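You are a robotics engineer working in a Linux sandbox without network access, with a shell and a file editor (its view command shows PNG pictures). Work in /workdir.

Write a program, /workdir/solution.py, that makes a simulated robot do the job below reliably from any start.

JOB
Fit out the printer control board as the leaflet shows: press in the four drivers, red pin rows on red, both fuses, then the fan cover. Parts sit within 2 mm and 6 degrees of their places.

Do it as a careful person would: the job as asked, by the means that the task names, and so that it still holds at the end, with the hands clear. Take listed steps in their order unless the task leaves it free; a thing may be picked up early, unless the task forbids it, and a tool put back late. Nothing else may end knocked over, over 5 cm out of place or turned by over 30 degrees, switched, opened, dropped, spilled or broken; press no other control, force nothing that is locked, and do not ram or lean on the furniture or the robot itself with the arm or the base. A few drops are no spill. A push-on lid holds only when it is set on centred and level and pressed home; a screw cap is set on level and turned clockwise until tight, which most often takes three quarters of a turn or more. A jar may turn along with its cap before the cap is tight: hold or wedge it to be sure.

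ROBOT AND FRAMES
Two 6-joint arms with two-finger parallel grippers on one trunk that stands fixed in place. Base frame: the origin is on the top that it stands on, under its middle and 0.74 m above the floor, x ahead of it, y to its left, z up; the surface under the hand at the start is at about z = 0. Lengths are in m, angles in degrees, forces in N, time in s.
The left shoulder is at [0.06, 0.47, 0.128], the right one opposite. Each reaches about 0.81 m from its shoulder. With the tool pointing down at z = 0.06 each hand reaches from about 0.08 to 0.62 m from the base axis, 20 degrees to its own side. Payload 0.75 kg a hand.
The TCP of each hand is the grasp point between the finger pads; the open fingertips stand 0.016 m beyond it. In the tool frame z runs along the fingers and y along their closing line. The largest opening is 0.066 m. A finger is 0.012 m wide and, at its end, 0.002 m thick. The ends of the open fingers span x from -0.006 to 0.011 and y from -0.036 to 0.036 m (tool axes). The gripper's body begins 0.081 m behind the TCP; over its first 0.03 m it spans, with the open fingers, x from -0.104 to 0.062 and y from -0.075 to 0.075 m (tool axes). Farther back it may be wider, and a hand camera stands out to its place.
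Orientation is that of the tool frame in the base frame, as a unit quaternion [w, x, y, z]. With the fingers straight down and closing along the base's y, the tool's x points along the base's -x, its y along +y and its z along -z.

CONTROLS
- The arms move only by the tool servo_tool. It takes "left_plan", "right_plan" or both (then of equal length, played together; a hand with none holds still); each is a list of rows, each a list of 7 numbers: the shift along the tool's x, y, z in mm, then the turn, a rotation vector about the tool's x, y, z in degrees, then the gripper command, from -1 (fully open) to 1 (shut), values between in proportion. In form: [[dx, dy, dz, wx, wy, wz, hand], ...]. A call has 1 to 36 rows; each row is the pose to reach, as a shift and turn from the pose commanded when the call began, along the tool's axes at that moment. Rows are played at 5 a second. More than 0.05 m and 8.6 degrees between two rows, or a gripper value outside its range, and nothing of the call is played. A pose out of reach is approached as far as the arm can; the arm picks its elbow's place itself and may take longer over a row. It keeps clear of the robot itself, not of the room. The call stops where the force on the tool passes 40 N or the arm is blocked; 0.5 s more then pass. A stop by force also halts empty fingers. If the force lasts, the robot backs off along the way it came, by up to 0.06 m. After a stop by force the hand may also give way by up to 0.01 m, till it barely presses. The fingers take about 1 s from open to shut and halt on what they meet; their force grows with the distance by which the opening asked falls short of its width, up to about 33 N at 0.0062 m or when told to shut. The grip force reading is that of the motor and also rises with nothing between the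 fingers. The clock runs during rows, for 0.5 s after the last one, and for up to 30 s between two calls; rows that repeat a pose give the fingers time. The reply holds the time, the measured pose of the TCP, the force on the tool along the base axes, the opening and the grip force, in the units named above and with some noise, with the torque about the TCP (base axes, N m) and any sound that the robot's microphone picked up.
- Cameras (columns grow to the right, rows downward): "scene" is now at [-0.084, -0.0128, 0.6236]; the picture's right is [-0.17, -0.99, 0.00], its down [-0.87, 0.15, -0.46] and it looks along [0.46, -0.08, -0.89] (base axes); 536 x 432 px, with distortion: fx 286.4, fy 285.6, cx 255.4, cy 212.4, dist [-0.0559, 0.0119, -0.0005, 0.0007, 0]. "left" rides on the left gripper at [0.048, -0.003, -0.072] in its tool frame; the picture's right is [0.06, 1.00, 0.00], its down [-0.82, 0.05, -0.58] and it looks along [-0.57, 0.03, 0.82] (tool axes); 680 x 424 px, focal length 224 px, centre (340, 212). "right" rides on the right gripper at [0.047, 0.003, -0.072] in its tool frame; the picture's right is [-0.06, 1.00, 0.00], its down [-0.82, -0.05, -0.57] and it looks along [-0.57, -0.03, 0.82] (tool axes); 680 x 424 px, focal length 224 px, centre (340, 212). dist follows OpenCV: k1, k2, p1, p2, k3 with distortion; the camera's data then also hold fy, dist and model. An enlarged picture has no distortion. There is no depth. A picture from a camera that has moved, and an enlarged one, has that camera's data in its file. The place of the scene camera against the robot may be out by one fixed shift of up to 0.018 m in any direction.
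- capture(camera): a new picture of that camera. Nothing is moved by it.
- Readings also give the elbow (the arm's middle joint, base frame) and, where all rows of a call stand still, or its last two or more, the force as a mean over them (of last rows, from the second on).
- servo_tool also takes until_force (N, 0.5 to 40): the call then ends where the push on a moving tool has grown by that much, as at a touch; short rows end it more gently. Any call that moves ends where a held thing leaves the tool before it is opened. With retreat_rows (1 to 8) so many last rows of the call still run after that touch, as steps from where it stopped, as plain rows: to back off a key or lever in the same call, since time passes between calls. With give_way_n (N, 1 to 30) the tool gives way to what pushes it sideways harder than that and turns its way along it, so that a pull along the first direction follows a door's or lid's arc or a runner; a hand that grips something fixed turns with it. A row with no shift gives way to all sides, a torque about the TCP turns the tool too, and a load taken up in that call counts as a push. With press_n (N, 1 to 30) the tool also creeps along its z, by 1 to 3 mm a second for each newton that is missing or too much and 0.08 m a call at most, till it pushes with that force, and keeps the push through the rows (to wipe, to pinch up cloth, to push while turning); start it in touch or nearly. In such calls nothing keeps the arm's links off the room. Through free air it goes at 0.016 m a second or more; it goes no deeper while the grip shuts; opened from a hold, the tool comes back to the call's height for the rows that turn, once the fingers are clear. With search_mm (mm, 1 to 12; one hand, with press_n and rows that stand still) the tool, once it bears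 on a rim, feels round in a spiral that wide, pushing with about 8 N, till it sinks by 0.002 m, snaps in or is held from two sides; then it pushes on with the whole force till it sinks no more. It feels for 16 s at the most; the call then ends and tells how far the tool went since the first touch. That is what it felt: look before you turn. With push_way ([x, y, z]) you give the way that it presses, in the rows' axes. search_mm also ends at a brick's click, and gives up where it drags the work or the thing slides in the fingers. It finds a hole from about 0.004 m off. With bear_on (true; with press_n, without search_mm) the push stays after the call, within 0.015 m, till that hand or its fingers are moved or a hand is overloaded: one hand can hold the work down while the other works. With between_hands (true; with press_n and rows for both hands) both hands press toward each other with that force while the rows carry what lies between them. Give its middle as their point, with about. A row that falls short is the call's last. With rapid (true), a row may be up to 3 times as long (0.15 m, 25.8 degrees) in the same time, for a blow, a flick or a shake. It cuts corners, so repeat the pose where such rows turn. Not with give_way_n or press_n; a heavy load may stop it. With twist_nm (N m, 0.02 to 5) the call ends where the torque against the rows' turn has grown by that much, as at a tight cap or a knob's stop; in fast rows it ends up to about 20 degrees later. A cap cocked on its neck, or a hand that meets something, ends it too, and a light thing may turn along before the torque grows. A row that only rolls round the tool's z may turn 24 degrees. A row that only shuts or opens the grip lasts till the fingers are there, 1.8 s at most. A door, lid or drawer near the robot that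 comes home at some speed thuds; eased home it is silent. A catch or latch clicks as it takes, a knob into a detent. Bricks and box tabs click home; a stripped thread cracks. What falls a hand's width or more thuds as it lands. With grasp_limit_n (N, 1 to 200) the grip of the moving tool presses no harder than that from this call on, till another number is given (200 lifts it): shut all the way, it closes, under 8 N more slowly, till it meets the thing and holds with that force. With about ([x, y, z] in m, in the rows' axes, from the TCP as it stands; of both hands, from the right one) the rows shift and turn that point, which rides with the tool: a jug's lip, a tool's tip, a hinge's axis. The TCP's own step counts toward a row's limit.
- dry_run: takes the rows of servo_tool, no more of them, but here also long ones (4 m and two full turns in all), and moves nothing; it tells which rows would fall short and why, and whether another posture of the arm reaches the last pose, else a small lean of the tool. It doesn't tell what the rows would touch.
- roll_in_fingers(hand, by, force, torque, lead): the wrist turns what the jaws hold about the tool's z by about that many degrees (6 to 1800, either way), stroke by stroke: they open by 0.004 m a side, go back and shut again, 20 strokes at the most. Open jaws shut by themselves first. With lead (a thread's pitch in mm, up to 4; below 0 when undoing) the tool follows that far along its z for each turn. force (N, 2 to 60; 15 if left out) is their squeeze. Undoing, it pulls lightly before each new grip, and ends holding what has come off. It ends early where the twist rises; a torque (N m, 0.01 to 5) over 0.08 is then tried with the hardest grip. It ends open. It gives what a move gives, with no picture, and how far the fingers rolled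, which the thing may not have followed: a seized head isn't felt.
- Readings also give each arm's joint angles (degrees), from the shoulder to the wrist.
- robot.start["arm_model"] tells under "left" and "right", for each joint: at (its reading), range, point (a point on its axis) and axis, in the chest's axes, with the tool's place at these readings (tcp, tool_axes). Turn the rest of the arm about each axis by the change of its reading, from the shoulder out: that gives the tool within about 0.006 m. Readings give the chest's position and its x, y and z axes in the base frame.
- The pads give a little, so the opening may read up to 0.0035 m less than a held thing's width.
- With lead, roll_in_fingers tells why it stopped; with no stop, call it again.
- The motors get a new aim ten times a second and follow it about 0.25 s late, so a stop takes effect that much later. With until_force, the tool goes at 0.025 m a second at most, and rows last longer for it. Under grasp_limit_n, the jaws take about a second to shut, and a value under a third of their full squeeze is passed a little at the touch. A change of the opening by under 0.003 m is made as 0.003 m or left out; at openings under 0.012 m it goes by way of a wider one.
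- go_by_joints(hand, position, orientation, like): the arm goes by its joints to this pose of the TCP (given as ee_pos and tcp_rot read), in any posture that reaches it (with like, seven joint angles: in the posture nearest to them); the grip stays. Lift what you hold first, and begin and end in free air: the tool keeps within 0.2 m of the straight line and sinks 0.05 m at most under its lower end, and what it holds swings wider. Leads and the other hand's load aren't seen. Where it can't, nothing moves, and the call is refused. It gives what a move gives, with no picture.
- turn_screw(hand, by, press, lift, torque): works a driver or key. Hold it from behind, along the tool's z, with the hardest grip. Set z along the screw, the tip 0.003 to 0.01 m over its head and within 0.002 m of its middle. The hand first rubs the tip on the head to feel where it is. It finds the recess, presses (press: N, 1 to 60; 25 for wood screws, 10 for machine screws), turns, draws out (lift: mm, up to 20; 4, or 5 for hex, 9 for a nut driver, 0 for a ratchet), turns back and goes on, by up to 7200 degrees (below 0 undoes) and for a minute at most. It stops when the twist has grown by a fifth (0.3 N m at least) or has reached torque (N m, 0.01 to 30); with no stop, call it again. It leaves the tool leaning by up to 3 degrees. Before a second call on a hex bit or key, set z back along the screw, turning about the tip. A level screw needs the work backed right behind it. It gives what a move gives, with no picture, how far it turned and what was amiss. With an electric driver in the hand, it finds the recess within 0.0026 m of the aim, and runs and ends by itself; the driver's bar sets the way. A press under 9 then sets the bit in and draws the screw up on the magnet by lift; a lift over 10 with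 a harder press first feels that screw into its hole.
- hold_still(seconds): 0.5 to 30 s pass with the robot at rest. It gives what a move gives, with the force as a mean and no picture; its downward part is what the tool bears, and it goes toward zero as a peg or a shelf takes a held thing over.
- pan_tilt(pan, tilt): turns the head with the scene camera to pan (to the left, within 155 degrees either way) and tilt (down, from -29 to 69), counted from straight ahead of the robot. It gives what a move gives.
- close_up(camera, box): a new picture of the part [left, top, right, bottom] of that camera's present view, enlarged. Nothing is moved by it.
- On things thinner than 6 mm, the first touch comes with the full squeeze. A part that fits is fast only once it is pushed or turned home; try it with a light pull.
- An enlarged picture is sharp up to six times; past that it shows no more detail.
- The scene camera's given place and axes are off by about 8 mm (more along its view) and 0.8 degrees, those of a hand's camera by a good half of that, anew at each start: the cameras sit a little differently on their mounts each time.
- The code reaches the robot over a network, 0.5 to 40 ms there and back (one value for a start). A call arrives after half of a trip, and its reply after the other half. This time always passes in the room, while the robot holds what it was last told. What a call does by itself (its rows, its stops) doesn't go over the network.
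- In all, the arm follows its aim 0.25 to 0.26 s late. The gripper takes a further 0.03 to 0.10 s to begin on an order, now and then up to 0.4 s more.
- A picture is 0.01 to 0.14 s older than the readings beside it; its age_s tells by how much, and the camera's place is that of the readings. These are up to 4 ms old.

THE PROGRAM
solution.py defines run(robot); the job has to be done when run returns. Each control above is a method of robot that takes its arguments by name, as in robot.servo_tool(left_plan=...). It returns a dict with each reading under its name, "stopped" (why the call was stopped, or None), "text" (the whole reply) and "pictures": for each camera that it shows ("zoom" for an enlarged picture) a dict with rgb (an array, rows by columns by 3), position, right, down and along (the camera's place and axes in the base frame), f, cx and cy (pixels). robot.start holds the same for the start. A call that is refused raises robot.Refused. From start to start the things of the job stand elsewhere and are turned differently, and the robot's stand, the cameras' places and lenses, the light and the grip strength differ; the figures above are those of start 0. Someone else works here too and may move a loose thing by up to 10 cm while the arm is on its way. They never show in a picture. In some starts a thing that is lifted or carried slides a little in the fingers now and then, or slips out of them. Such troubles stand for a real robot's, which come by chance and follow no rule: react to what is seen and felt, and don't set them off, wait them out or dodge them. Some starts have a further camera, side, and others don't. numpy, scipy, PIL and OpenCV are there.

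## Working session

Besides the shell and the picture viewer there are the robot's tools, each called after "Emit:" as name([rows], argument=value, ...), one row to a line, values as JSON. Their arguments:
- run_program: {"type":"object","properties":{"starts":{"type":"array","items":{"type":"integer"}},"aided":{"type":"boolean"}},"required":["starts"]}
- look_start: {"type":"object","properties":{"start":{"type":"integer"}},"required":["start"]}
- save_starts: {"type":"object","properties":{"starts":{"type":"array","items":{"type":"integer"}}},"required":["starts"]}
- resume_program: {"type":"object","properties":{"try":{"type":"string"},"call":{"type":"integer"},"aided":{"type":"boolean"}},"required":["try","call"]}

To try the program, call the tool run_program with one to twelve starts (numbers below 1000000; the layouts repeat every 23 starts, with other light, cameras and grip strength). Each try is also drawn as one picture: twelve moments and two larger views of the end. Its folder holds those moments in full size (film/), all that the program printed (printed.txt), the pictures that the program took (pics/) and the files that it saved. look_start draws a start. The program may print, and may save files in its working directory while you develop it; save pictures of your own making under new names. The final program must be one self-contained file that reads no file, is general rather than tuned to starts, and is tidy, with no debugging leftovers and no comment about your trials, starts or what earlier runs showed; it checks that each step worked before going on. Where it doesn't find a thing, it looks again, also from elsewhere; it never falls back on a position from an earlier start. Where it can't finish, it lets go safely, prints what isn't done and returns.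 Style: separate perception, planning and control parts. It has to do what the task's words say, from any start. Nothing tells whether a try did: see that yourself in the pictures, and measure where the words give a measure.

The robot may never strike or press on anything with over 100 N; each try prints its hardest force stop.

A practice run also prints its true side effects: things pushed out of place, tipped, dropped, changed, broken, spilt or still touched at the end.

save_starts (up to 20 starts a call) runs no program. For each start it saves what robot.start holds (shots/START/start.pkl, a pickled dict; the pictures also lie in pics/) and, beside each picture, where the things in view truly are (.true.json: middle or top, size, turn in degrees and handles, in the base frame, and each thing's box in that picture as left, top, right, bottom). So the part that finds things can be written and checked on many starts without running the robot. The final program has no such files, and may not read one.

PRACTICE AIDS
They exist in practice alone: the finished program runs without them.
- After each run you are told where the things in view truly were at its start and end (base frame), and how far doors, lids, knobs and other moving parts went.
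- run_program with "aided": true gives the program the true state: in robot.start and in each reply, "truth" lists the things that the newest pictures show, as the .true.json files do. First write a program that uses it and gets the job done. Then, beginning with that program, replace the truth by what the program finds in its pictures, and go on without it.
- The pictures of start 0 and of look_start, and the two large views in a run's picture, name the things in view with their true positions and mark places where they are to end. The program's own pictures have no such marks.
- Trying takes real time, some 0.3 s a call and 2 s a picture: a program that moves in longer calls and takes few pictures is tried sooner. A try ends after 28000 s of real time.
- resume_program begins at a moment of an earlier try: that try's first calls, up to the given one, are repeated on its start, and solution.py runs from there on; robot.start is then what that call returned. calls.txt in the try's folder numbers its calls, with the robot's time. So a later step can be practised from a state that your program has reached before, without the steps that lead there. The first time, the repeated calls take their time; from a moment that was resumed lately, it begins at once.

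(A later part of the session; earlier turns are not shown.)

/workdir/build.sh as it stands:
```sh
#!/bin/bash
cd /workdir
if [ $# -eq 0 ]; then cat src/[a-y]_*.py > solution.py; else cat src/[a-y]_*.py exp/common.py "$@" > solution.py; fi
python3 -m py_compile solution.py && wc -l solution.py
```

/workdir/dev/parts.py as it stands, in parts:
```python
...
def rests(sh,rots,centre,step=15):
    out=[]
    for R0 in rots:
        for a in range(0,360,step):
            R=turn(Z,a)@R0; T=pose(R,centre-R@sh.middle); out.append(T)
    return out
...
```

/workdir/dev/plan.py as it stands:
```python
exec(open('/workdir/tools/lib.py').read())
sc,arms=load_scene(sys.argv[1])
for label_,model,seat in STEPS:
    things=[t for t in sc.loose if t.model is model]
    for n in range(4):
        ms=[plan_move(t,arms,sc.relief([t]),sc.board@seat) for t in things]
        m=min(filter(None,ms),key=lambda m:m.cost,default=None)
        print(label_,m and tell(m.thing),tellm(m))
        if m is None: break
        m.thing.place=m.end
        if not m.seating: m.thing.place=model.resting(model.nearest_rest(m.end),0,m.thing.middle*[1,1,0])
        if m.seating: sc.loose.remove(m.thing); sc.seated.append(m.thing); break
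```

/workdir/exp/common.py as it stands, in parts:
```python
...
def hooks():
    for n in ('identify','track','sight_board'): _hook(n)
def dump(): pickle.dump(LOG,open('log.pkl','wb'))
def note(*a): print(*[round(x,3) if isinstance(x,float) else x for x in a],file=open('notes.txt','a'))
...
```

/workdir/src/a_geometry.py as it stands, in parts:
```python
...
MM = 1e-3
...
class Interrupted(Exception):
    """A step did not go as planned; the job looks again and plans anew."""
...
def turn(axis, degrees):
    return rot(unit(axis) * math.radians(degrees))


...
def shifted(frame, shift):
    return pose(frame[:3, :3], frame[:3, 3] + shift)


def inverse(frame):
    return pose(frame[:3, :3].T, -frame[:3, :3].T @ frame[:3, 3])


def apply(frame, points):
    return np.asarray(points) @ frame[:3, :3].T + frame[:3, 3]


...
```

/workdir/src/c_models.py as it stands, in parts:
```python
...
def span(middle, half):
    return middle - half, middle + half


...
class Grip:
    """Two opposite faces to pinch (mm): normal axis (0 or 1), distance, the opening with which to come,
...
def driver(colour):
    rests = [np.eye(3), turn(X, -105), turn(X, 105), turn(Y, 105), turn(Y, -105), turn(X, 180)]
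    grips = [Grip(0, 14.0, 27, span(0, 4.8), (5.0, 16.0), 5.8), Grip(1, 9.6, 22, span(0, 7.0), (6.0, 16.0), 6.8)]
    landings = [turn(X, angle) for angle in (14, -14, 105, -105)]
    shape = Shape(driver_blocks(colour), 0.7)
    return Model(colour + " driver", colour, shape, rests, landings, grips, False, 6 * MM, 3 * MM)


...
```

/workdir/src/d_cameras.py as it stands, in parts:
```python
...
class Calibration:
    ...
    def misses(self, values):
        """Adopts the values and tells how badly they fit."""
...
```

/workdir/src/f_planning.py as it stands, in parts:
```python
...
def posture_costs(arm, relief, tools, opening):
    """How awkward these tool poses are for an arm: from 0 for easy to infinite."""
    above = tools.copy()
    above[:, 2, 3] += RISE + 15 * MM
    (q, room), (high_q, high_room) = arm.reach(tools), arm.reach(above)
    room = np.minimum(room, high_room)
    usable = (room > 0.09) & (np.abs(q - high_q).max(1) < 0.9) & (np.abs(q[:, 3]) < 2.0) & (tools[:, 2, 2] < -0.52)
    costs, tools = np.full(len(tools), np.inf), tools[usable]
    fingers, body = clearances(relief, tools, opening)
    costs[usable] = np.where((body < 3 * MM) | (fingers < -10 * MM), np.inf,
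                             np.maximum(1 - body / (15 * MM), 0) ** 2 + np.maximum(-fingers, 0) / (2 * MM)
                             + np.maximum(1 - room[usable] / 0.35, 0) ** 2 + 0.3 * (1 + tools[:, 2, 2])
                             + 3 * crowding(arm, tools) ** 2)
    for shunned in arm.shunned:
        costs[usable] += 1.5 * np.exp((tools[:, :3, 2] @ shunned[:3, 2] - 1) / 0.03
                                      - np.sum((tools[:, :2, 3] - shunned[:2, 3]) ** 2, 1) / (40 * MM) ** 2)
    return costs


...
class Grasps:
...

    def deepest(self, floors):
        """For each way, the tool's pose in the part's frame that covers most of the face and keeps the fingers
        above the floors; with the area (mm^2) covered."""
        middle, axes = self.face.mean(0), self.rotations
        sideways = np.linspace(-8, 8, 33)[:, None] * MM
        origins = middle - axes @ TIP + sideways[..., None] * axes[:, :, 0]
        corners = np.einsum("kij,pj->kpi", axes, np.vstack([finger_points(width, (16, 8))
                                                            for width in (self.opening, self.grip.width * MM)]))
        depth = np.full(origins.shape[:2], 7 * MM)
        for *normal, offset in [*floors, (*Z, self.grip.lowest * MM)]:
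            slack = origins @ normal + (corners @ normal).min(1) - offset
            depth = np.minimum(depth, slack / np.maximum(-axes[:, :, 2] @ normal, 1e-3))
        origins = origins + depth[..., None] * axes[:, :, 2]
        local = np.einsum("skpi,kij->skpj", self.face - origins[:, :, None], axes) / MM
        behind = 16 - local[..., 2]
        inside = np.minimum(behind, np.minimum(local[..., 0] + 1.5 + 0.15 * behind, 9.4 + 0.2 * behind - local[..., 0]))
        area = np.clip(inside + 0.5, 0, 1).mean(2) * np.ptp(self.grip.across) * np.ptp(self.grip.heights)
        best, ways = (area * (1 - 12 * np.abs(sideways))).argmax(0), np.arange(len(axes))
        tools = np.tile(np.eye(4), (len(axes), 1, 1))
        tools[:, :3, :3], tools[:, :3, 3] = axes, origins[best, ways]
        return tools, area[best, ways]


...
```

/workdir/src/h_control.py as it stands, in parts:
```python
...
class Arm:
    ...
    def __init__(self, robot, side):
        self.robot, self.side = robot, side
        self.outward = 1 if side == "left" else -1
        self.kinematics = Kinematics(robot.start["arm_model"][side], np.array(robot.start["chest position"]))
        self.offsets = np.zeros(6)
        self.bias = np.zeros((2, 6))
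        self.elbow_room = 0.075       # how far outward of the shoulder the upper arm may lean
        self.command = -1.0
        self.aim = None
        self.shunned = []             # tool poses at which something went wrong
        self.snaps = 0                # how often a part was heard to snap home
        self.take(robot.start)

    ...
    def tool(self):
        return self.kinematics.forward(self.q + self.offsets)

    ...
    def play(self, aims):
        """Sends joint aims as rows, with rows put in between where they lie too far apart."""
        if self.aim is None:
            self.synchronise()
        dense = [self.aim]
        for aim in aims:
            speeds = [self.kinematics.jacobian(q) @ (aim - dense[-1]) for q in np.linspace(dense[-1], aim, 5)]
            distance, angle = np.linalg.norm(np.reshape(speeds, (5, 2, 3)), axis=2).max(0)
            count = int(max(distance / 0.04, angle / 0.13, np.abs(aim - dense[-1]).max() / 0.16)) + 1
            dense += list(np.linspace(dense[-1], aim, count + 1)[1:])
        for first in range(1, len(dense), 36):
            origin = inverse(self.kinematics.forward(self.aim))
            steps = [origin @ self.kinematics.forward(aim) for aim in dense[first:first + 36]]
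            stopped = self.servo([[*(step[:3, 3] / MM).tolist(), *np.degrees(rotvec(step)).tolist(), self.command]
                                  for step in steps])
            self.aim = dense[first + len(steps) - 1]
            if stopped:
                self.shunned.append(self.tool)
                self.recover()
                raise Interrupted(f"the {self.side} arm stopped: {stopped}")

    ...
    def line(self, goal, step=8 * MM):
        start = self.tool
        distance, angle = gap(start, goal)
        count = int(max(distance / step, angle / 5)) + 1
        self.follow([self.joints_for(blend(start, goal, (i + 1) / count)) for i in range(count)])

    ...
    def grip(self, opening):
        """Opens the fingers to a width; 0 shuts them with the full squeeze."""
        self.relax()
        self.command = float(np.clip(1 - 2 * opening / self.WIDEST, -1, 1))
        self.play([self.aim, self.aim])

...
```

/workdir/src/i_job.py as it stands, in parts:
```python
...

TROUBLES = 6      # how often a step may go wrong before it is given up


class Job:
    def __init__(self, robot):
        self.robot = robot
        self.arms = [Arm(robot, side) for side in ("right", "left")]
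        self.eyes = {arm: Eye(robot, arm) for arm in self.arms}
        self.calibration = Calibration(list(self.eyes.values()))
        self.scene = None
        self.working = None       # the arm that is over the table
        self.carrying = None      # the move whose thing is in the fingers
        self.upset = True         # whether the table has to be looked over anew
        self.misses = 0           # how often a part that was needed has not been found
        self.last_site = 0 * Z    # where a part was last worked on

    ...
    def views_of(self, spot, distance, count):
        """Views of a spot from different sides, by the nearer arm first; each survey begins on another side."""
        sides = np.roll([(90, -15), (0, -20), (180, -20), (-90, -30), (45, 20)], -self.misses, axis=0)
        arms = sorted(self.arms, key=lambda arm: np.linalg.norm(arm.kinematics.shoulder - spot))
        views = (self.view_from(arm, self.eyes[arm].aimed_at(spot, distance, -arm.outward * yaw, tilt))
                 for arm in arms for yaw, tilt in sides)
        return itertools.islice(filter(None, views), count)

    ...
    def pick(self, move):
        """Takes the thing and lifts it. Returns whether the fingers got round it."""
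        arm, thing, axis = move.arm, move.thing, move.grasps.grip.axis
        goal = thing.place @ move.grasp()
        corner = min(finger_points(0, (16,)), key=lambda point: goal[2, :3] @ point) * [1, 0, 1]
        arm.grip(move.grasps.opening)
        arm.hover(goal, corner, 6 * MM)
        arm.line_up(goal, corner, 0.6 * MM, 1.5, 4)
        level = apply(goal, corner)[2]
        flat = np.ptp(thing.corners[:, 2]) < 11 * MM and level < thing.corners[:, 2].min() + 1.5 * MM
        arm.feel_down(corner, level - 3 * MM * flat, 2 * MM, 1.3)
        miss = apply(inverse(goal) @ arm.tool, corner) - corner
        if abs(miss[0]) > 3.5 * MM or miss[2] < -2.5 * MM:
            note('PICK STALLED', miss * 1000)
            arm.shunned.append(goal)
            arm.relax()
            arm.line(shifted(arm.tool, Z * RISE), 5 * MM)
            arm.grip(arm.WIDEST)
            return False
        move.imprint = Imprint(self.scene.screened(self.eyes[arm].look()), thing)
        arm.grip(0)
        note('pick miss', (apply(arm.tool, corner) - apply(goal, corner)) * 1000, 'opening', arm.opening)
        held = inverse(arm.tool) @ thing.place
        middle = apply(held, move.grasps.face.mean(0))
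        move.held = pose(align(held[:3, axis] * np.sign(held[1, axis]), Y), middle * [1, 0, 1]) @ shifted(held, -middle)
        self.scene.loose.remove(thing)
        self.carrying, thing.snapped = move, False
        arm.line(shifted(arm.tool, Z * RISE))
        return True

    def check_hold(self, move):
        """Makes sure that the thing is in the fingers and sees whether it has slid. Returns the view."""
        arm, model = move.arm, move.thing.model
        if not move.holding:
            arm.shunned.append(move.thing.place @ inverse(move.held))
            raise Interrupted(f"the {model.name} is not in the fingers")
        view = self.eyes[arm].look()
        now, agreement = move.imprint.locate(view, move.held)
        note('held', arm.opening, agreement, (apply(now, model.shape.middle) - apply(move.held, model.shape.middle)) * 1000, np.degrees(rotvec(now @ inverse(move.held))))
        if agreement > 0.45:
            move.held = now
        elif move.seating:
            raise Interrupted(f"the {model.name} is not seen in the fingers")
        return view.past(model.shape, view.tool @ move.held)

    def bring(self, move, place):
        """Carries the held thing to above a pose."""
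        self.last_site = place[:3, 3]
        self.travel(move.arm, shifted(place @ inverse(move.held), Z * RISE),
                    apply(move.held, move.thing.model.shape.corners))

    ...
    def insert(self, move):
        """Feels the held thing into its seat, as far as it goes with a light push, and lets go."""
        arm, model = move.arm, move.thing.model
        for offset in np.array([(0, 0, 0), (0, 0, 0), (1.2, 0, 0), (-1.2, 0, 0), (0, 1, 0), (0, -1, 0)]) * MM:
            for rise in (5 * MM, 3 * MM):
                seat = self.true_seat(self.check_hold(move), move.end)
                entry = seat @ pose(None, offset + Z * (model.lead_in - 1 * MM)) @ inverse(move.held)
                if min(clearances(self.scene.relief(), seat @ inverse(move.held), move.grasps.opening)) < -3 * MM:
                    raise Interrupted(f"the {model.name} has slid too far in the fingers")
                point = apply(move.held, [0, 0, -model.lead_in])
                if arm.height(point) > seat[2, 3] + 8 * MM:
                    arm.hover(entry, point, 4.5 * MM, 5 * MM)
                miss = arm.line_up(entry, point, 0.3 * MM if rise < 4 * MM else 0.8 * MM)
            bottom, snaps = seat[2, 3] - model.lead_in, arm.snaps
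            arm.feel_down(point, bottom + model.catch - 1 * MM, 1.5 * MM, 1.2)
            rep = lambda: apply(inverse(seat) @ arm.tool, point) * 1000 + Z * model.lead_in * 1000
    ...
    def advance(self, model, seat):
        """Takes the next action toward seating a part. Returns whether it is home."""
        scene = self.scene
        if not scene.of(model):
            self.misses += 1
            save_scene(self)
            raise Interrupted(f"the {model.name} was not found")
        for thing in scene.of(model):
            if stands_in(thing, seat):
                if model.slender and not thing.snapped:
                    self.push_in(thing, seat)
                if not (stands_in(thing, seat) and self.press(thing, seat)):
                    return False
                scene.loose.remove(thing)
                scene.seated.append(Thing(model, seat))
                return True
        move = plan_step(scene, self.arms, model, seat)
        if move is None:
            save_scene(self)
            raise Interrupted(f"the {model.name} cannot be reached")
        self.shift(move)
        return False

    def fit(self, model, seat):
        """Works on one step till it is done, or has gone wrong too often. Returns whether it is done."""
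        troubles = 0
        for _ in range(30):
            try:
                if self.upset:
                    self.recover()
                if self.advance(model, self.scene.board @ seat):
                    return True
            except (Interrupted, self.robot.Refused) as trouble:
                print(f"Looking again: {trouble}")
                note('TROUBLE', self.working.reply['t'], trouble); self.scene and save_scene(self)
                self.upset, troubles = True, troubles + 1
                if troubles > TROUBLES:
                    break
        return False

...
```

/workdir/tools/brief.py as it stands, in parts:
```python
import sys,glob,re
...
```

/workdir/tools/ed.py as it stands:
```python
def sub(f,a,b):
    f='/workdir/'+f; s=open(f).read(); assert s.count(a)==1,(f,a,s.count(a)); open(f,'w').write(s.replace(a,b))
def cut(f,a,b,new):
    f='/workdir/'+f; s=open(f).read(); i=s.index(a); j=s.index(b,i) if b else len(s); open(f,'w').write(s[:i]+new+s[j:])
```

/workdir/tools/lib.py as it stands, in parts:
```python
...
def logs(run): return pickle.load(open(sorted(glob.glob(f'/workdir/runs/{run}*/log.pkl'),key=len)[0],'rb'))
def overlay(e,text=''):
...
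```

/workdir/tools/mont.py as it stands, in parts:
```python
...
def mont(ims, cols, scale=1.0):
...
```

```bash
cd /workdir && python3 tools/brief.py 040; grep -n "DROPPED\|^survey\| cost " runs/040_start3/notes.txt | cut -c1-210 | sed -n 1,70p
```

```text
== 040_start3 picks 23 inserts 7 presses 9 done 7 2506.8 doubts 5
   15 TROUBLE 206.4 the white driver is not in the fingers | whD(311,-350,11.0;-0,0) right grip0 tilt 12->12 to SEAT cost 1.11 | DROPPED whit
   109 TROUBLE 704.1 the green driver is not in the fingers | grD(350,-248,11.0;-20,0) right grip0 tilt 12->12 to SEAT cost 1.11 | DROPPED gree
   114 PICK STALLED [-4.77  0.4  -2.74] | grD(337,-68,23.0;-1,50) left grip0 tilt 34->-2 to grD(150,-20,12.3;0,14) cost 6.72 | again 1.593 
   117 PICK STALLED [-7.16 -1.23 -3.8 ] | grD(338,-67,22.2;-1,50) right grip0 tilt 54->-1 to grD(390,-380,7.5;-120,105) cost 8.46 | again 0.912 
   120 PICK STALLED [-6.95 -1.38 -2.68] | grD(338,-68,22.1;-1,50) right grip0 tilt 58->3 to grD(390,-380,7.5;-120,105) cost 9.36 | again 0.335 
   123 PICK STALLED [-4.2   0.56 -2.61] | grD(338,-68,22.3;0,50) left grip0 tilt 34->-2 to grD(150,-20,12.3;-40,14) cost 8.46 | again 1.774 
   126 PICK STALLED [-4.21 -1.24 -5.26] | grD(339,-67,22.4;1,49) right grip0 tilt 27->-29 to grD(240,-350,7.5;-20,105) cost 8.67 | again 1.087 
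   129 PICK STALLED [-2.04  0.63 -6.62] | grD(338,-67,22.6;0,49) right grip0 tilt 21->-14 to grD(390,-380,12.3;-120,14) cost 7.27 | again 0.909 
   132 PICK STALLED [-2.52  0.52 -5.06] | grD(339,-67,23.1;0,47) right grip0 tilt 23->-10 to grD(390,-380,12.3;-120,14) cost 8.74 | again 0.308 
   135 PICK STALLED [-2.5   0.83 -3.11] | grD(339,-66,23.1;0,47) left grip0 tilt 23->-10 to grD(150,-20,12.3;120,14) cost 8.97 | again 1.079 
   136 TROUBLE 1040.8 the green driver cannot be reached | grD(339,-66,23.1;0,47) left grip0 tilt 23->-10 to grD(150,-20,12.3;120,14) cost 8.97 | PICK STALLED
   141 PICK STALLED [ 3.8   1.55 -9.57] | grD(338,-67,23.5;-0,46) right grip0 tilt -14->-46 to grD(390,-380,12.3;-40,14) cost 8.14 | again 1.093 
   144 PICK STALLED [ 4.13  1.42 -9.91] | grD(339,-66,23.9;0,46) right grip0 tilt -10->-42 to grD(390,-380,12.3;0,14) cost 9.78 | again 0.169 
   147 PICK STALLED [-2.7   0.34 -7.86] | grD(339,-66,23.8;-0,46) right grip0 tilt 26->-6 to grD(390,-380,12.3;80,14) cost 11.13 | again 1.019 
   150 PICK STALLED [-2.5   0.83 -2.95] | grD(339,-66,22.8;0,45) left grip0 tilt 21->-10 to grD(150,-20,12.3;80,14) cost 11.26 | again 1.126 
   151 TROUBLE 1242.0 the green driver cannot be reached | grD(339,-66,22.8;0,45) left grip0 tilt 21->-10 to grD(150,-20,12.3;80,14) cost 11.26 | PICK STALLED
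   156 PICK STALLED [-3.31 -1.71 -4.41] | grD(339,-66,23.7;-0,45) right grip0 tilt 31->-29 to grD(240,-350,7.5;-20,105) cost 10.91 | again 1.076 
   159 PICK STALLED [-5.26  0.95 -3.11] | grD(339,-67,22.8;0,46) left grip0 tilt 38->6 to grD(150,-20,12.3;160,14) cost 11.83 | again 1.656 
   160 TROUBLE 1387.3 the green driver cannot be reached | grD(339,-67,22.8;0,46) left grip0 tilt 38->6 to grD(150,-20,12.3;160,14) cost 11.83 | PICK STALLED
   165 PICK STALLED [ 4.03  1.04 -3.13] | grD(339,-66,23.8;-0,45) right grip0 tilt -47->13 to grD(390,-380,7.5;0,105) cost 11.78 | again 0.514 
   168 PICK STALLED [-2.38  1.53 -5.19] | grD(339,-66,23.3;-0,46) right grip0 tilt 22->-10 to grD(390,-380,12.3;-140,14) cost 12.54 | again 0.391 
   171 PICK STALLED [ 4.31  0.91 -8.96] | grD(339,-66,23.4;0,45) right grip0 tilt -15->-46 to grD(390,-380,12.3;-100,14) cost 12.52 | again 0.558 
   174 PICK STALLED [ 4.45  0.82 -2.99] | grD(339,-66,23.9;0,45) right grip0 tilt -47->13 to grD(390,-380,7.5;0,105) cost 13.19 | again 0.784 
   177 PICK STALLED [-1.84 -0.27 -3.25] | grD(339,-66,23.1;0,45) left grip0 tilt 21->-10 to grD(150,-20,12.3;-20,14) cost 12.93 | again 1.032 
   180 PICK STALLED [-4.43 -1.47 -2.87] | grD(340,-65,22.7;1,45) right grip0 tilt 51->-9 to grD(390,-380,7.5;-120,105) cost 15.29 | again 1.623 
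   211 TROUBLE 1816.0 the red fuse is not in the fingers | reF(427,-153,2.2;-152,87) right grip1 tilt -31->56 to SEAT cost 3.87 | DROPPED red 
   253 TROUBLE 2096.8 the blue fuse is not in the fingers | blF(390,-379,2.2;-20,87) right grip1 tilt -43->44 to SEAT cost 2.95 | DROPPED blue
   288 TROUBLE 2326.4 the fan cover is not in the fingers | faC(150,70,29.0;180,0) left grip1 tilt 20->20 to SEAT cost 1.23 | DROPPED fan 
== 040_start6 picks 11 inserts 3 presses 3 done 3 637.4 doubts 7
   15 TROUBLE 206.4 the white driver is not in the fingers | whD(281,-381,11.0;-0,0) right grip0 tilt 12->12 to SEAT cost 1.11 | DROPPED whit
   110 TROUBLE 711.4 the green driver is not in the fingers | grD(440,-379,11.0;-40,0) right grip0 tilt 12->12 to SEAT cost 1.11 | DROPPED gree
   113 TROUBLE 770.1 the green driver cannot be reached | grD(440,-379,11.0;-40,0) right grip0 tilt 12->12 to SEAT cost 1.11 | survey [] re
   116 TROUBLE 849.5 the green driver cannot be reached | grD(440,-379,11.0;-40,0) right grip0 tilt 12->12 to SEAT cost 1.11 | survey [] re
   119 TROUBLE 927.0 the green driver cannot be reached | grD(440,-379,11.0;-40,0) right grip0 tilt 12->12 to SEAT cost 1.11 | survey [] re
   122 TROUBLE 1004.9 the green driver cannot be reached | grD(440,-379,11.0;-40,0) right grip0 tilt 12->12 to SEAT cost 1.11 | survey [] re
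   125 TROUBLE 1081.5 the green driver cannot be reached | grD(440,-379,11.0;-40,0) right grip0 tilt 12->12 to SEAT cost 1.11 | survey [] re
   128 TROUBLE 1160.2 the green driver cannot be reached | grD(440,-379,11.0;-40,0) right grip0 tilt 12->12 to SEAT cost 1.11 | survey [] re
1:survey [] puD(400,-27,7.5;165,105) faC(210,156,24.0;-133,90) whD(224,-115,7.5;-20,105) reF(427,-153,2.2;-152,87) whD(359,-214,7.5;-84,105) grD(221,-280,7.5;-173,105) blF(148,-138,2.2;-91,87)
2:whD(224,-115,7.5;-20,105) right grip0 tilt -33->58 to whD(310,-350,12.3;0,14) cost 2.44
9:whD(311,-350,11.0;-0,0) right grip0 tilt 12->12 to SEAT cost 1.11
14:DROPPED white driver [-17.19  14.8    0.  ]
16:survey [] reF(427,-153,2.2;28,87) puD(399,-29,7.5;164,105) whD(359,-214,7.5;-83,105) grD(220,-280,7.5;-173,105) blF(148,-139,2.2;-91,87) whD(280,104,7.5;-141,105) faC(210,156,24.0;-122,90)
17:whD(280,104,7.5;-141,105) right grip0 tilt -33->58 to whD(400,-380,12.3;-120,14) cost 2.46
24:whD(400,-380,11.0;-120,0) right grip0 tilt 12->12 to SEAT cost 1.11
41:whD(359,-214,7.5;-83,105) right grip0 tilt -1->-1 to whD(350,-250,7.5;-20,105) cost 3.53
48:whD(350,-251,7.5;-20,105) right grip0 tilt -37->54 to whD(350,-250,12.3;-20,14) cost 2.42
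55:whD(351,-250,11.0;-20,0) right grip0 tilt 12->12 to SEAT cost 1.11
72:puD(399,-29,7.5;164,105) right grip0 tilt -33->58 to puD(350,-250,12.3;-20,14) cost 2.44
79:puD(351,-249,11.0;-20,0) right grip0 tilt 12->12 to SEAT cost 1.11
96:grD(220,-280,7.5;-173,105) right grip0 tilt 41->-50 to grD(350,-250,12.3;-20,14) cost 3.31
103:grD(350,-248,11.0;-20,0) right grip0 tilt 12->12 to SEAT cost 1.11
108:DROPPED green driver [ 6.79 26.31  0.  ]
111:survey [] reF(427,-153,2.2;-152,87) blF(148,-138,2.2;-91,87) faC(210,156,24.0;55,90) grD(337,-68,23.0;-1,50)
112:grD(337,-68,23.0;-1,50) left grip0 tilt 34->-2 to grD(150,-20,12.3;0,14) cost 6.72
115:grD(338,-67,22.2;-1,50) right grip0 tilt 54->-1 to grD(390,-380,7.5;-120,105) cost 8.46
118:grD(338,-68,22.1;-1,50) right grip0 tilt 58->3 to grD(390,-380,7.5;-120,105) cost 9.36
121:grD(338,-68,22.3;0,50) left grip0 tilt 34->-2 to grD(150,-20,12.3;-40,14) cost 8.46
124:grD(339,-67,22.4;1,49) right grip0 tilt 27->-29 to grD(240,-350,7.5;-20,105) cost 8.67
127:grD(338,-67,22.6;0,49) right grip0 tilt 21->-14 to grD(390,-380,12.3;-120,14) cost 7.27
130:grD(339,-67,23.1;0,47) right grip0 tilt 23->-10 to grD(390,-380,12.3;-120,14) cost 8.74
133:grD(339,-66,23.1;0,47) left grip0 tilt 23->-10 to grD(150,-20,12.3;120,14) cost 8.97
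138:survey [] faC(210,156,24.0;52,90) reF(427,-153,2.2;28,87) blF(148,-138,2.2;89,87) grD(338,-67,23.5;-0,46)
139:grD(338,-67,23.5;-0,46) right grip0 tilt -14->-46 to grD(390,-380,12.3;-40,14) cost 8.14
142:grD(339,-66,23.9;0,46) right grip0 tilt -10->-42 to grD(390,-380,12.3;0,14) cost 9.78
145:grD(339,-66,23.8;-0,46) right grip0 tilt 26->-6 to grD(390,-380,12.3;80,14) cost 11.13
148:grD(339,-66,22.8;0,45) left grip0 tilt 21->-10 to grD(150,-20,12.3;80,14) cost 11.26
153:survey [] faC(209,156,24.0;50,90) reF(427,-153,2.2;-152,87) blF(148,-139,2.2;89,87) grD(339,-66,23.7;-0,45)
154:grD(339,-66,23.7;-0,45) right grip0 tilt 31->-29 to grD(240,-350,7.5;-20,105) cost 10.91
157:grD(339,-67,22.8;0,46) left grip0 tilt 38->6 to grD(150,-20,12.3;160,14) cost 11.83
162:survey [] faC(210,156,24.0;49,90) reF(427,-153,2.2;-152,87) blF(148,-138,2.2;-91,87) grD(339,-66,23.8;-0,45)
163:grD(339,-66,23.8;-0,45) right grip0 tilt -47->13 to grD(390,-380,7.5;0,105) cost 11.78
166:grD(339,-66,23.3;-0,46) right grip0 tilt 22->-10 to grD(390,-380,12.3;-140,14) cost 12.54
169:grD(339,-66,23.4;0,45) right grip0 tilt -15->-46 to grD(390,-380,12.3;-100,14) cost 12.52
172:grD(339,-66,23.9;0,45) right grip0 tilt -47->13 to grD(390,-380,7.5;0,105) cost 13.19
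175:grD(339,-66,23.1;0,45) left grip0 tilt 21->-10 to grD(150,-20,12.3;-20,14) cost 12.93
178:grD(340,-65,22.7;1,45) right grip0 tilt 51->-9 to grD(390,-380,7.5;-120,105) cost 15.29
181:grD(339,-67,22.8;0,45) left grip0 tilt 17->-14 to grD(150,-20,12.3;-20,14) cost 12.97
188:grD(149,-20,11.0;-20,0) right grip1 tilt 24->24 to SEAT cost 2.40
205:reF(427,-153,2.2;-152,87) right grip1 tilt -31->56 to SEAT cost 3.87
210:DROPPED red fuse [-16.77 -13.78   0.  ]
212:survey [] reF(231,-23,2.2;-81,87) blF(148,-139,2.2;89,87) faC(209,156,24.0;49,90)
213:reF(231,-23,2.2;-81,87) right grip1 tilt 15->15 to reF(390,-380,2.2;-100,87) cost 4.30
220:reF(389,-379,2.2;-100,87) right grip1 tilt -43->44 to SEAT cost 2.95
240:blF(148,-139,2.2;89,87) right grip1 tilt -1->-1 to blF(390,-380,2.2;-20,87) cost 4.19
247:blF(390,-379,2.2;-20,87) right grip1 tilt -43->44 to SEAT cost 2.95
252:DROPPED blue fuse [14.12 17.35  0.  ]
254:survey [] blF(259,76,2.2;-74,87) faC(210,156,24.0;54,90)
255:blF(259,76,2.2;-74,87) left grip1 tilt -31->56 to SEAT cost 4.14
275:faC(210,156,24.0;54,90) left grip1 tilt -34->56 to faC(150,70,29.0;180,0) cost 2.48
282:faC(150,70,29.0;180,0) left grip1 tilt 20->20 to SEAT cost 1.23
287:DROPPED fan cover [-25.56   4.76   0.  ]
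290:survey [] faC(301,-25,36.3;4,3)
291:faC(301,-25,36.3;4,3) left grip1 tilt -16->-16 to faC(150,170,29.0;20,0) cost 2.37
298:faC(150,170,29.0;20,0) left grip1 tilt 20->20 to SEAT cost 1.23
```

```bash
cd /workdir && grep -n "DROPPED\|^survey\| cost " runs/040_start6/notes.txt | cut -c1-210 | tail -14; cat dev/why.py; cat tools/show.py
```

```text
42:whD(312,-176,7.5;135,105) right grip0 tilt 13->13 to whD(430,-380,7.5;0,105) cost 3.61
49:whD(429,-380,7.5;0,105) right grip0 tilt -37->54 to whD(430,-380,12.3;-40,14) cost 2.42
56:whD(430,-380,11.0;-40,0) right grip0 tilt 12->12 to SEAT cost 1.11
73:puD(182,-108,7.5;-140,105) right grip0 tilt -37->54 to puD(430,-380,12.3;-40,14) cost 2.42
80:puD(431,-379,11.0;-41,0) right grip0 tilt 12->12 to SEAT cost 1.11
97:grD(377,-202,7.5;-2,105) right grip0 tilt -33->58 to grD(440,-380,12.3;-40,14) cost 2.44
104:grD(440,-379,11.0;-40,0) right grip0 tilt 12->12 to SEAT cost 1.11
109:DROPPED green driver [ 6.98 10.36  0.  ]
112:survey [] reF(136,-194,2.2;93,87) blF(307,113,2.2;-55,87) faC(191,117,24.0;-168,90) grD(292,-97,21.7;61,179)
115:survey [] reF(136,-194,2.2;93,87) blF(308,113,2.2;-55,87) faC(191,117,24.0;95,90) grD(292,-97,21.9;61,179)
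118:survey [] reF(136,-194,2.2;93,87) blF(307,113,2.2;-55,87) faC(190,117,24.0;-146,90) grD(292,-97,21.9;61,179)
121:survey [] reF(136,-194,2.2;93,87) blF(308,113,2.2;-55,87) faC(191,117,24.0;-62,90) grD(292,-97,22.0;61,179)
124:survey [] reF(136,-194,2.2;-87,87) blF(307,113,2.2;-55,87) faC(190,117,24.0;-45,90) grD(292,-97,21.7;61,179)
127:survey [] reF(136,-194,2.2;93,87) blF(307,113,2.2;-55,87) faC(191,117,24.0;-147,90) grD(292,-97,21.5;61,179)
exec(open('/workdir/tools/lib.py').read())
sc,arms=load_scene(sys.argv[1]); t=[t for t in sc.loose if t.model.name.startswith(sys.argv[2])][0]
rel=sc.relief([t]); print(tell(t)); print(np.degrees(arms[0].kinematics.limits).T)
for g in t.model.grips:
    G=Grasps(g); tools,area=G.deepest([floor_of(t.model,t.place)]); T=t.place@tools
    for arm in arms:
        up=T.copy(); up[:,2,3]+=RISE+0.015
        (q,room),(hq,hroom)=arm.reach(T),arm.reach(up); f,b=clearances(rel,T,G.opening); c=posture_costs(arm,rel,T,G.opening)
        for i in np.flatnonzero((T[:,2,2]<-0.45)&(area>5)&(room>-0.3)):
            if (i//2)%3==0: print(g.axis,arm.side,i,'tilt',round(math.copysign(angle_between(T[i,:3,2],-Z),-T[i,2,0])),'area',round(area[i]),'room',round(room[i],2),round(hroom[i],2),'q',np.degrees(q[i]).round(),'over',round(arm.overhang(q[i])*1000),'clear',round(f[i]*1000),round(b[i]*1000),'cost',round(c[i],2))
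exec(open('/workdir/tools/lib.py').read())
# show.py run selection [cols scale]  e.g. 026 "track -6:" ; extra png names may follow
run=sys.argv[1]; L=logs(run); name,sl=sys.argv[2].split()
idx=[i for i,e in enumerate(L) if name=='all' or e['name'].startswith(name) or (name=='fail' and e['result'] is None and e['name']!='identify')]
idx=eval(f'idx[{sl}]') if ':' in sl else [int(x) for x in sl.split(',')]
ims=[overlay(L[i],str(i)) for i in idx]+[cv2.imread(f) for f in sys.argv[5:]]
cv2.imwrite('v/a.png',mont(ims,int(sys.argv[3]),float(sys.argv[4])))
```

```bash
cd /workdir && python3 - <<'EOF'
exec(open('/workdir/tools/lib.py').read())
ims=[]
L=logs('040_start3')
idx=[i for i,e in enumerate(L) if e['name']=='track' and 770<e['t']<1600 and e['result'] is not None]
for i in idx[::5][:4]: ims.append(overlay(L[i],str(i)))
L=logs('040_start6')
idx=[i for i,e in enumerate(L) if e['name']=='identify' and e['t']>715 and e['result'] is not None and e['result'][0]=='green driver']
for i in idx[:2]: ims.append(overlay(L[i],str(i)))
cv2.imwrite('v/a.png',mont(ims,3,0.75))
EOF
python3 dev/why.py 040_start6 green | head -50
```

```text
grD(292,-97,21.5;61,179)
[[-175. -104.    2. -175. -105. -175.]
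 [ 175.   70.  178.  175.  126.  175.]]
```

View /workdir/v/a.png

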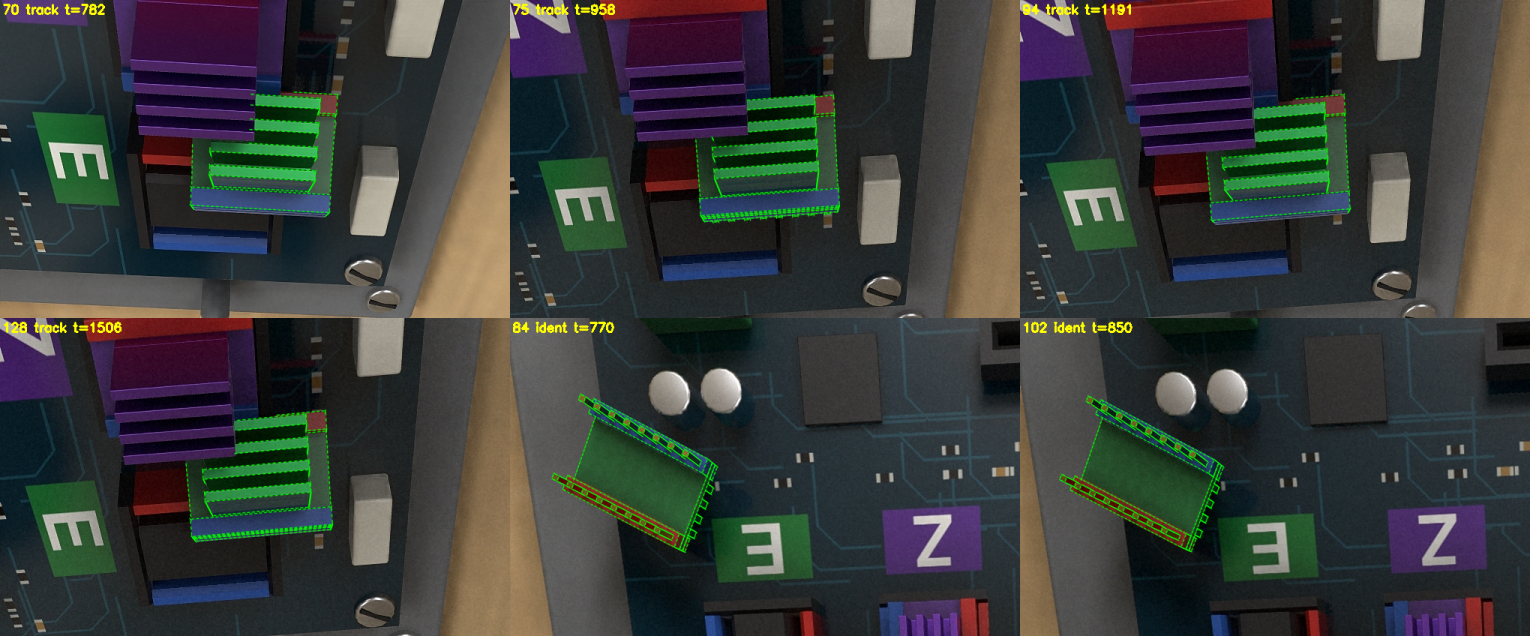

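```bash
cd /workdir && cat > /tmp/e3.py <<'EOF'
exec(open('/workdir/tools/ed.py').read())
sub('src/c_models.py','''    grips = [Grip(0, 14.0, 27, span(0, 4.8), (5.0, 16.0), 5.8), Grip(1, 9.6, 22, span(0, 7.0), (6.0, 16.0), 6.8)]
    landings = [turn(X, angle) for angle in (14, -14, 105, -105)]
''','''    grips = [Grip(0, 14.0, 27, span(0, 4.8), (5.0, 16.0), 5.8), Grip(1, 9.6, 22, span(0, 7.0), (6.0, 16.0), 6.8),
             Grip(1, 15.2, 26, span(0, 10.0), (0.0, 5.3)), Grip(0, 20.3, 30, span(0, 7.6), (1.0, 4.5))]
    landings = [turn(X, 14), turn(X, -14), *rests[1:5]]
''')
sub('src/f_planning.py','''        origins = origins + depth[..., None] * axes[:, :, 2]
        local = np.einsum("skpi,kij->skpj", self.face - origins[:, :, None], axes) / MM
        behind = 16 - local[..., 2]
        inside = np.minimum(behind, np.minimum(local[..., 0] + 1.5 + 0.15 * behind, 9.4 + 0.2 * behind - local[..., 0]))
        area = np.clip(inside + 0.5, 0, 1).mean(2) * np.ptp(self.grip.across) * np.ptp(self.grip.heights)
''','''        origins = origins + depth[..., None] * axes[:, :, 2]
        area = self.covered(origins, axes)
''')
sub('src/f_planning.py','''    def deepest(self, floors):
''','''    def covered(self, origins, axes):
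        """How much of the face (mm^2) a finger covers, for origins and axes of the tool in the part's frame."""
        local = (self.face - origins[..., None, :]) @ axes / MM
        behind = 16 - local[..., 2]
        inside = np.minimum(behind, np.minimum(local[..., 0] + 1.5 + 0.15 * behind, 9.4 + 0.2 * behind - local[..., 0]))
        return np.clip(inside + 0.5, 0, 1).mean(-1) * np.ptp(self.grip.across) * np.ptp(self.grip.heights)

    def deepest(self, floors):
''')
sub('src/f_planning.py','''    for shunned in arm.shunned:
''','''    for shunned in arm.stops + arm.misses:
''')
sub('src/h_control.py','''        self.shunned = []             # tool poses at which something went wrong
''','''        self.stops = []               # tool poses at which it was stopped
        self.misses = []              # tool poses of the grasps that failed since the last good one
''')
sub('src/h_control.py','self.shunned.append','self.stops.append')
sub('src/i_job.py','''        miss = apply(inverse(goal) @ arm.tool, corner) - corner
        if abs(miss[0]) > 3.5 * MM or miss[2] < -2.5 * MM:
            note('PICK STALLED', miss * 1000)
            arm.shunned.append(goal)
''','''        planned, reached = (move.grasps.covered(tool[:3, 3], tool[:3, :3]) for tool in inverse(thing.place) @ [goal, arm.tool])
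        note('cover', planned, reached)
        if reached < (0.6 if move.seating else 0.35) * planned:
            note('PICK STALLED', (apply(inverse(goal) @ arm.tool, corner) - corner) * 1000, planned, reached)
            arm.misses.append(goal)
''')
sub('src/i_job.py','''            arm.shunned.append(move.thing.place @ inverse(move.held))
            raise Interrupted(f"the {model.name} is not in the fingers")
''','''            raise Interrupted(f"the {model.name} is not in the fingers")
''')
sub('src/i_job.py','''        self.check_hold(move)
        self.bring(move, move.end)
''','''        move.arm.misses.append(move.thing.place @ inverse(move.held))
        self.check_hold(move)
        for arm in self.arms:
            arm.misses.clear()
        self.bring(move, move.end)
''')
sub('src/i_job.py','''TROUBLES = 6      # how often a step may go wrong before it is given up
''','''ACTIONS, TROUBLES = 40, 6      # how many actions a step may take, and how many may go wrong, before it is given up
''')
sub('src/i_job.py','for _ in range(30):','for _ in range(ACTIONS):')
sub('src/i_job.py','self.misses = 0           # how often a part that was needed has not been found','self.searches = 0         # how often a part that was needed has not been found')
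sub('src/i_job.py','-self.misses, axis=0','-self.searches, axis=0')
sub('src/i_job.py','self.misses += 1','self.searches += 1')
EOF
python3 /tmp/e3.py; grep -n shunned src/*.py
time python3 dev/plan.py 040_start6 2>&1 | grep -v None; time python3 dev/plan.py 039_start7 | grep -v None | cut -c1-120; grep -h "pick miss" runs/039*/notes.txt | cut -c1-60 | sort -t'[' -k2 | awk 'NR%6==0'
```

```text
src/f_planning.py:60:    for shunned in arm.stops + arm.misses:
src/f_planning.py:61:        costs[usable] += 1.5 * np.exp((tools[:, :3, 2] @ shunned[:3, 2] - 1) / 0.03
src/f_planning.py:62:                                      - np.sum((tools[:, :2, 3] - shunned[:2, 3]) ** 2, 1) / (40 * MM) ** 2)
driver E grD(292,-97,21.5;61,179) right grip0 tilt -40->35 to grD(240,-350,7.5;-160,105) cost 6.71
driver E grD(240,-350,7.5;-160,105) right grip0 tilt -37->54 to grD(280,-380,12.3;0,14) cost 2.42
driver E grD(280,-380,11.0;0,0) right grip0 tilt 12->12 to SEAT cost 1.11
10 A fuse reF(136,-194,2.2;93,87) right grip1 tilt -43->44 to SEAT cost 2.95
15 A fuse blF(307,113,2.2;-55,87) right grip1 tilt -43->44 to SEAT cost 3.14
fan cover faC(191,117,24.0;-147,90) left grip1 tilt 42->-48 to faC(150,90,29.0;40,0) cost 2.74
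fan cover faC(150,90,29.0;40,0) right grip1 tilt 12->12 to SEAT cost 1.10
driver X whD(111,-2,7.5;175,105) right grip0 tilt 21->21 to whD(200,-310,7.5;20,105) cost 3.87
driver X whD(200,-310,7.5;20,105) right grip0 tilt -37->54 to whD(280,-380,12.3;0,14) cost 2.44
driver X whD(280,-380,11.0;0,0) right grip0 tilt 16->16 to SEAT cost 1.14
driver Z puD(420,-126,7.5;10,105) right grip0 tilt -33->58 to puD(250,-300,12.3;-120,14) cost 2.71
driver Z puD(250,-300,11.0;-120,0) right grip0 tilt 8->8 to SEAT cost 1.14
driver E grD(372,-131,7.5;-92,105) right grip0 tilt -1->-1 to grD(250,-300,7.5;40,105) cost 3.53
driver E grD(250,-300,7.5;40,105) right grip0 tilt -37->54 to grD(250,-300,12.3;-120,14) cost 2.42
driver E grD(250,-300,11.0;-120,0) right grip0 tilt 12->12 to SEAT cost 1.11
10 A fuse reF(421,-15,2.2;-32,87) right grip1 tilt 25->25 to reF(250,-300,2.2;140,87) cost 4.81
10 A fuse reF(250,-300,2.2;140,87) right grip1 tilt -43->44 to SEAT cost 2.95
15 A fuse blF(190,-197,7.0;-20,108) right grip1 tilt -19->5 to blF(260,-380,2.2;40,87) cost 4.22
15 A fuse blF(260,-380,2.2;40,87) right grip1 tilt -43->44 to SEAT cost 2.95
fan cover faC(194,202,24.0;157,90) left grip1 tilt 46->-44 to faC(150,130,29.0;0,0) cost 2.78
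fan cover faC(150,130,29.0;0,0) left grip1 tilt 12->12 to SEAT cost 1.10
pick miss [ 0.2  -0.26  0.36] opening 0.013
pick miss [ 0.37 -0.83 -1.08] opening 0.013
pick miss [ 0.84 -0.08  0.58] opening 0.039
pick miss [ 2.06 -0.66 -1.19] opening 0.013
pick miss [-0.11  0.65 -0.14] opening 0.013
pick miss [-0.34  1.59  0.65] opening 0.018
pick miss [-0.62  0.78 -0.1 ] opening 0.013
pick miss [-0.82  0.52 -0.88] opening 0.018
pick miss [-0.97  0.48 -1.12] opening 0.013
pick miss [-2.11  0.03 -0.83] opening 0.013
pick miss [0.85 0.41 0.33] opening 0.013
real	0m30.024s
user	0m27.894s
sys	0m2.277s

real	1m8.077s
user	1m2.865s
sys	0m4.660s
```

```bash
cd /workdir && cat > exp/drop.py <<'EOF'
_run=run
_insert=Job.insert
DROPPED={}
TIMES={'white driver':2,'purple driver':2,'green driver':3,'red fuse':3,'blue fuse':3,'fan cover':2}
TROUBLES=10
_rng=np.random.default_rng(int(time.time()*1000)%100000)
def _drop(self,move):
    name=move.thing.model.name
    if DROPPED.get(name,0)<TIMES[name]:
        DROPPED[name]=DROPPED.get(name,0)+1
        arm=move.arm
        spot=apply(self.scene.board,[_rng.uniform(-0.035,0.035),_rng.uniform(-0.05,0.05),0.0])
        shift=(spot-apply(arm.tool@move.held,move.thing.model.shape.middle))*[1,1,0]
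        try: arm.line(shifted(arm.tool,shift))
        except Interrupted: pass
        arm.grip(arm.WIDEST); arm.grip(0)
        note('DROPPED',name,shift*1000)
    return _insert(self,move)
Job.insert=_drop
def run(robot):
    hooks()
    try: _run(robot)
    finally: dump()
EOF
cat > tools/drops.py <<'EOF'
import sys,glob,re
for d in sorted(glob.glob(f'/workdir/runs/{sys.argv[1]}*')):
    L=open(d+'/notes.txt').read().splitlines(); print('==',d.split('/')[-1])
    for i,l in enumerate(L):
        if l.startswith('DROPPED'):
            out=[]
            for k in range(i+2,len(L)):
                m=L[k]
                if m.startswith('DROPPED') or m.startswith('DONE'): break
                if ' cost ' in m:
                    w=m.split(); out.append((w[0] if len(out)<1 or 'SEAT' not in m else '')+w[1][0]+w[2][-1]+('S' if 'SEAT' in m else '')+':'+w[-1][:-1])
                elif m.startswith('PICK'): out.append('STALL')
                elif m.startswith('TROUBLE'): out.append('T['+' '.join(m.split()[-3:])+']')
            print(i+1,' '.join(out)[:330])
EOF
./build.sh exp/drop.py
```

```text
2147 solution.py
```

Emit:
run_program(starts=[9,11])

```text
start 9: the program ran to its end; ended at 2721 s after 1655 calls; force stops 0; side effects: none; picture: runs/041_start9/film.png
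truly, at the start (base frame, m): white motor driver middle [0.111, -0.152, 0.008], turned 112.0 degrees; white motor driver middle [0.412, -0.282, 0.008], turned 27.0 degrees; purple motor driver middle [0.209, -0.152, 0.008], turned -50.0 degrees; green motor driver middle [0.304, -0.397, 0.008], turned -35.0 degrees; red blade fuse middle [0.172, -0.076, 0.002], turned -58.0 degrees; blue blade fuse middle [0.331, 0.041, 0.002], turned -94.0 degrees; fan cover middle [0.177, 0.049, 0.024], turned -6.0 degrees; fan guard middle [0.425, 0.487, 0.004], turned -90.0 degrees; hot end fan middle [0.425, 0.415, 0.005], turned -90.0 degrees; thumb nut middle [0.39, 0.55, 0.007], turned 90.0 degrees; carriage back plate middle [0.31, 0.415, 0.027], turned -90.0 degrees; thumb nut middle [0.337, 0.55, 0.007], turned 90.0 degrees; print head leaflet middle [0.619, 0.415, 0.133], turned -90.0 degrees; hot end clamp middle [0.425, 0.34, 0.013], turned -90.0 degrees; thumb nut middle [0.39, 0.606, 0.007], turned 90.0 degrees; carriage wheel middle [0.281, 0.55, 0.005], turned 90.0 degrees
truly, at the end (base frame, m): white motor driver middle [0.328, -0.114, 0.025], turned -90.0 degrees; white motor driver middle [0.328, -0.082, 0.025], turned -92.0 degrees; purple motor driver middle [0.328, -0.129, 0.023], turned 90.0 degrees; green motor driver middle [0.304, -0.397, 0.008], turned -35.0 degrees; red blade fuse middle [0.172, -0.076, 0.002], turned -58.0 degrees; blue blade fuse middle [0.331, 0.041, 0.002], turned -94.0 degrees; fan cover middle [0.177, 0.049, 0.024], turned -6.0 degrees; carriage back plate middle [0.31, 0.415, 0.027], turned -90.0 degrees; wheel spacer middle [0.217, 0.437, 0.005], turned 90.0 degrees; wheel spacer middle [0.217, 0.393, 0.005], turned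 90.0 degrees; wheel spacer middle [0.217, 0.481, 0.005], turned 90.0 degrees; wheel spacer middle [0.217, 0.349, 0.005], turned 90.0 degrees; carriage wheel middle [0.281, 0.55, 0.005], turned 90.0 degrees; fuse holder middle [0.235, -0.298, 0.006], turned -90.0 degrees; thumb nut middle [0.337, 0.55, 0.007], turned 90.0 degrees; carriage wheel middle [0.225, 0.55, 0.005], turned 90.0 degrees
Looking again: the white driver is not in the fingers
Looking again: the white driver is not in the fingers
Looking again: the white driver is not where it was
Looking again: the purple driver is not in the fingers
Looking again: the purple driver was not found
Looking again: the purple driver is not where it was
Looking again: the purple driver is not where it was
Looking again: the purple driver is not where it was
Looking again: the purple driver is not where it was
Looking again: the purple driver is not where it was
Looking again: the purple driver is not where it was
Looking again: the purple driver is not where it was
Looking again: the purple driver is not where it was
Looking again: the purple driver is not where it was
Not done: driver Z, driver E, 10 A fuse, 15 A fuse, fan cover

start 11: the program ran to its end; ended at 3783 s after 2852 calls; force stops 0; side effects: none; picture: runs/041_start11/film.png
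truly, at the start (base frame, m): white motor driver middle [0.443, 0.037, 0.008], turned -15.0 degrees; white motor driver middle [0.332, -0.248, 0.008], turned 2.0 degrees; purple motor driver middle [0.18, -0.122, 0.008], turned -105.0 degrees; green motor driver middle [0.312, -0.16, 0.008], turned -14.0 degrees; red blade fuse middle [0.421, -0.217, 0.002], turned -106.0 degrees; blue blade fuse middle [0.205, -0.056, 0.002], turned 33.0 degrees; fan cover middle [0.129, 0.017, 0.024], turned -105.0 degrees; fuse holder middle [0.235, -0.148, 0.006], turned -90.0 degrees; control board leaflet middle [0.597, 0.115, 0.133], turned -86.0 degrees; yellow air duct middle [0.364, 0.281, 0.011], turned -90.0 degrees; green air duct middle [0.42, 0.291, 0.011], turned -90.0 degrees; fan shroud middle [0.39, 0.36, 0.023], turned -90.0 degrees; carriage front plate middle [0.27, 0.375, 0.014], turned -90.0 degrees; hot end middle [0.403, 0.425, 0.011], turned -90.0 degrees
truly, at the end (base frame, m): white motor driver middle [0.328, 0.036, 0.025], turned -90.0 degrees; white motor driver middle [0.328, 0.068, 0.025], turned -90.0 degrees; purple motor driver middle [0.264, 0.231, 0.011], turned -118.0 degrees; green motor driver middle [0.328, -0.028, 0.025], turned -90.0 degrees; red blade fuse middle [0.276, 0.065, 0.022], turned -90.0 degrees; blue blade fuse middle [0.29, 0.015, 0.014], turned 138.0 degrees; fan cover middle [0.278, -0.385, 0.024], turned 150.0 degrees; carriage front plate middle [0.27, 0.375, 0.014], turned -90.0 degrees; wheel spacer middle [0.217, 0.499, 0.005], turned 90.0 degrees; fan shroud middle [0.39, 0.36, 0.023], turned -90.0 degrees; hot end middle [0.403, 0.425, 0.011], turned -90.0 degrees; wheel spacer middle [0.217, 0.543, 0.005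], turned 90.0 degrees; carriage back plate middle [0.31, 0.565, 0.027], turned -90.0 degrees; hot end clamp middle [0.425, 0.49, 0.013], turned -90.0 degrees; yellow air duct middle [0.364, 0.281, 0.011], turned -90.0 degrees; wheel spacer middle [0.217, 0.587, 0.005], turned 90.0 degrees
Looking again: the white driver is not in the fingers
Looking again: the white driver is not in the fingers
Looking again: the left arm stopped: stopped in row 1 (left hand): the held thing left the tool; the commanded pose is now the measured one
Looking again: the purple driver is not in the fingers
Looking again: the purple driver is not in the fingers
Looking again: the green driver is not in the fingers
Looking again: the green driver is not in the fingers
Looking again: the green driver is not in the fingers
Looking again: the red fuse is not in the fingers
Looking again: the red fuse is not in the fingers
Looking again: the red fuse is not in the fingers
Looking again: the red fuse cannot be reached
Looking again: the red fuse cannot be reached
Looking again: the red fuse cannot be reached
Looking again: the red fuse cannot be reached
Looking again: the blue fuse is not in the fingers
Not done: 15 A fuse, fan cover
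```

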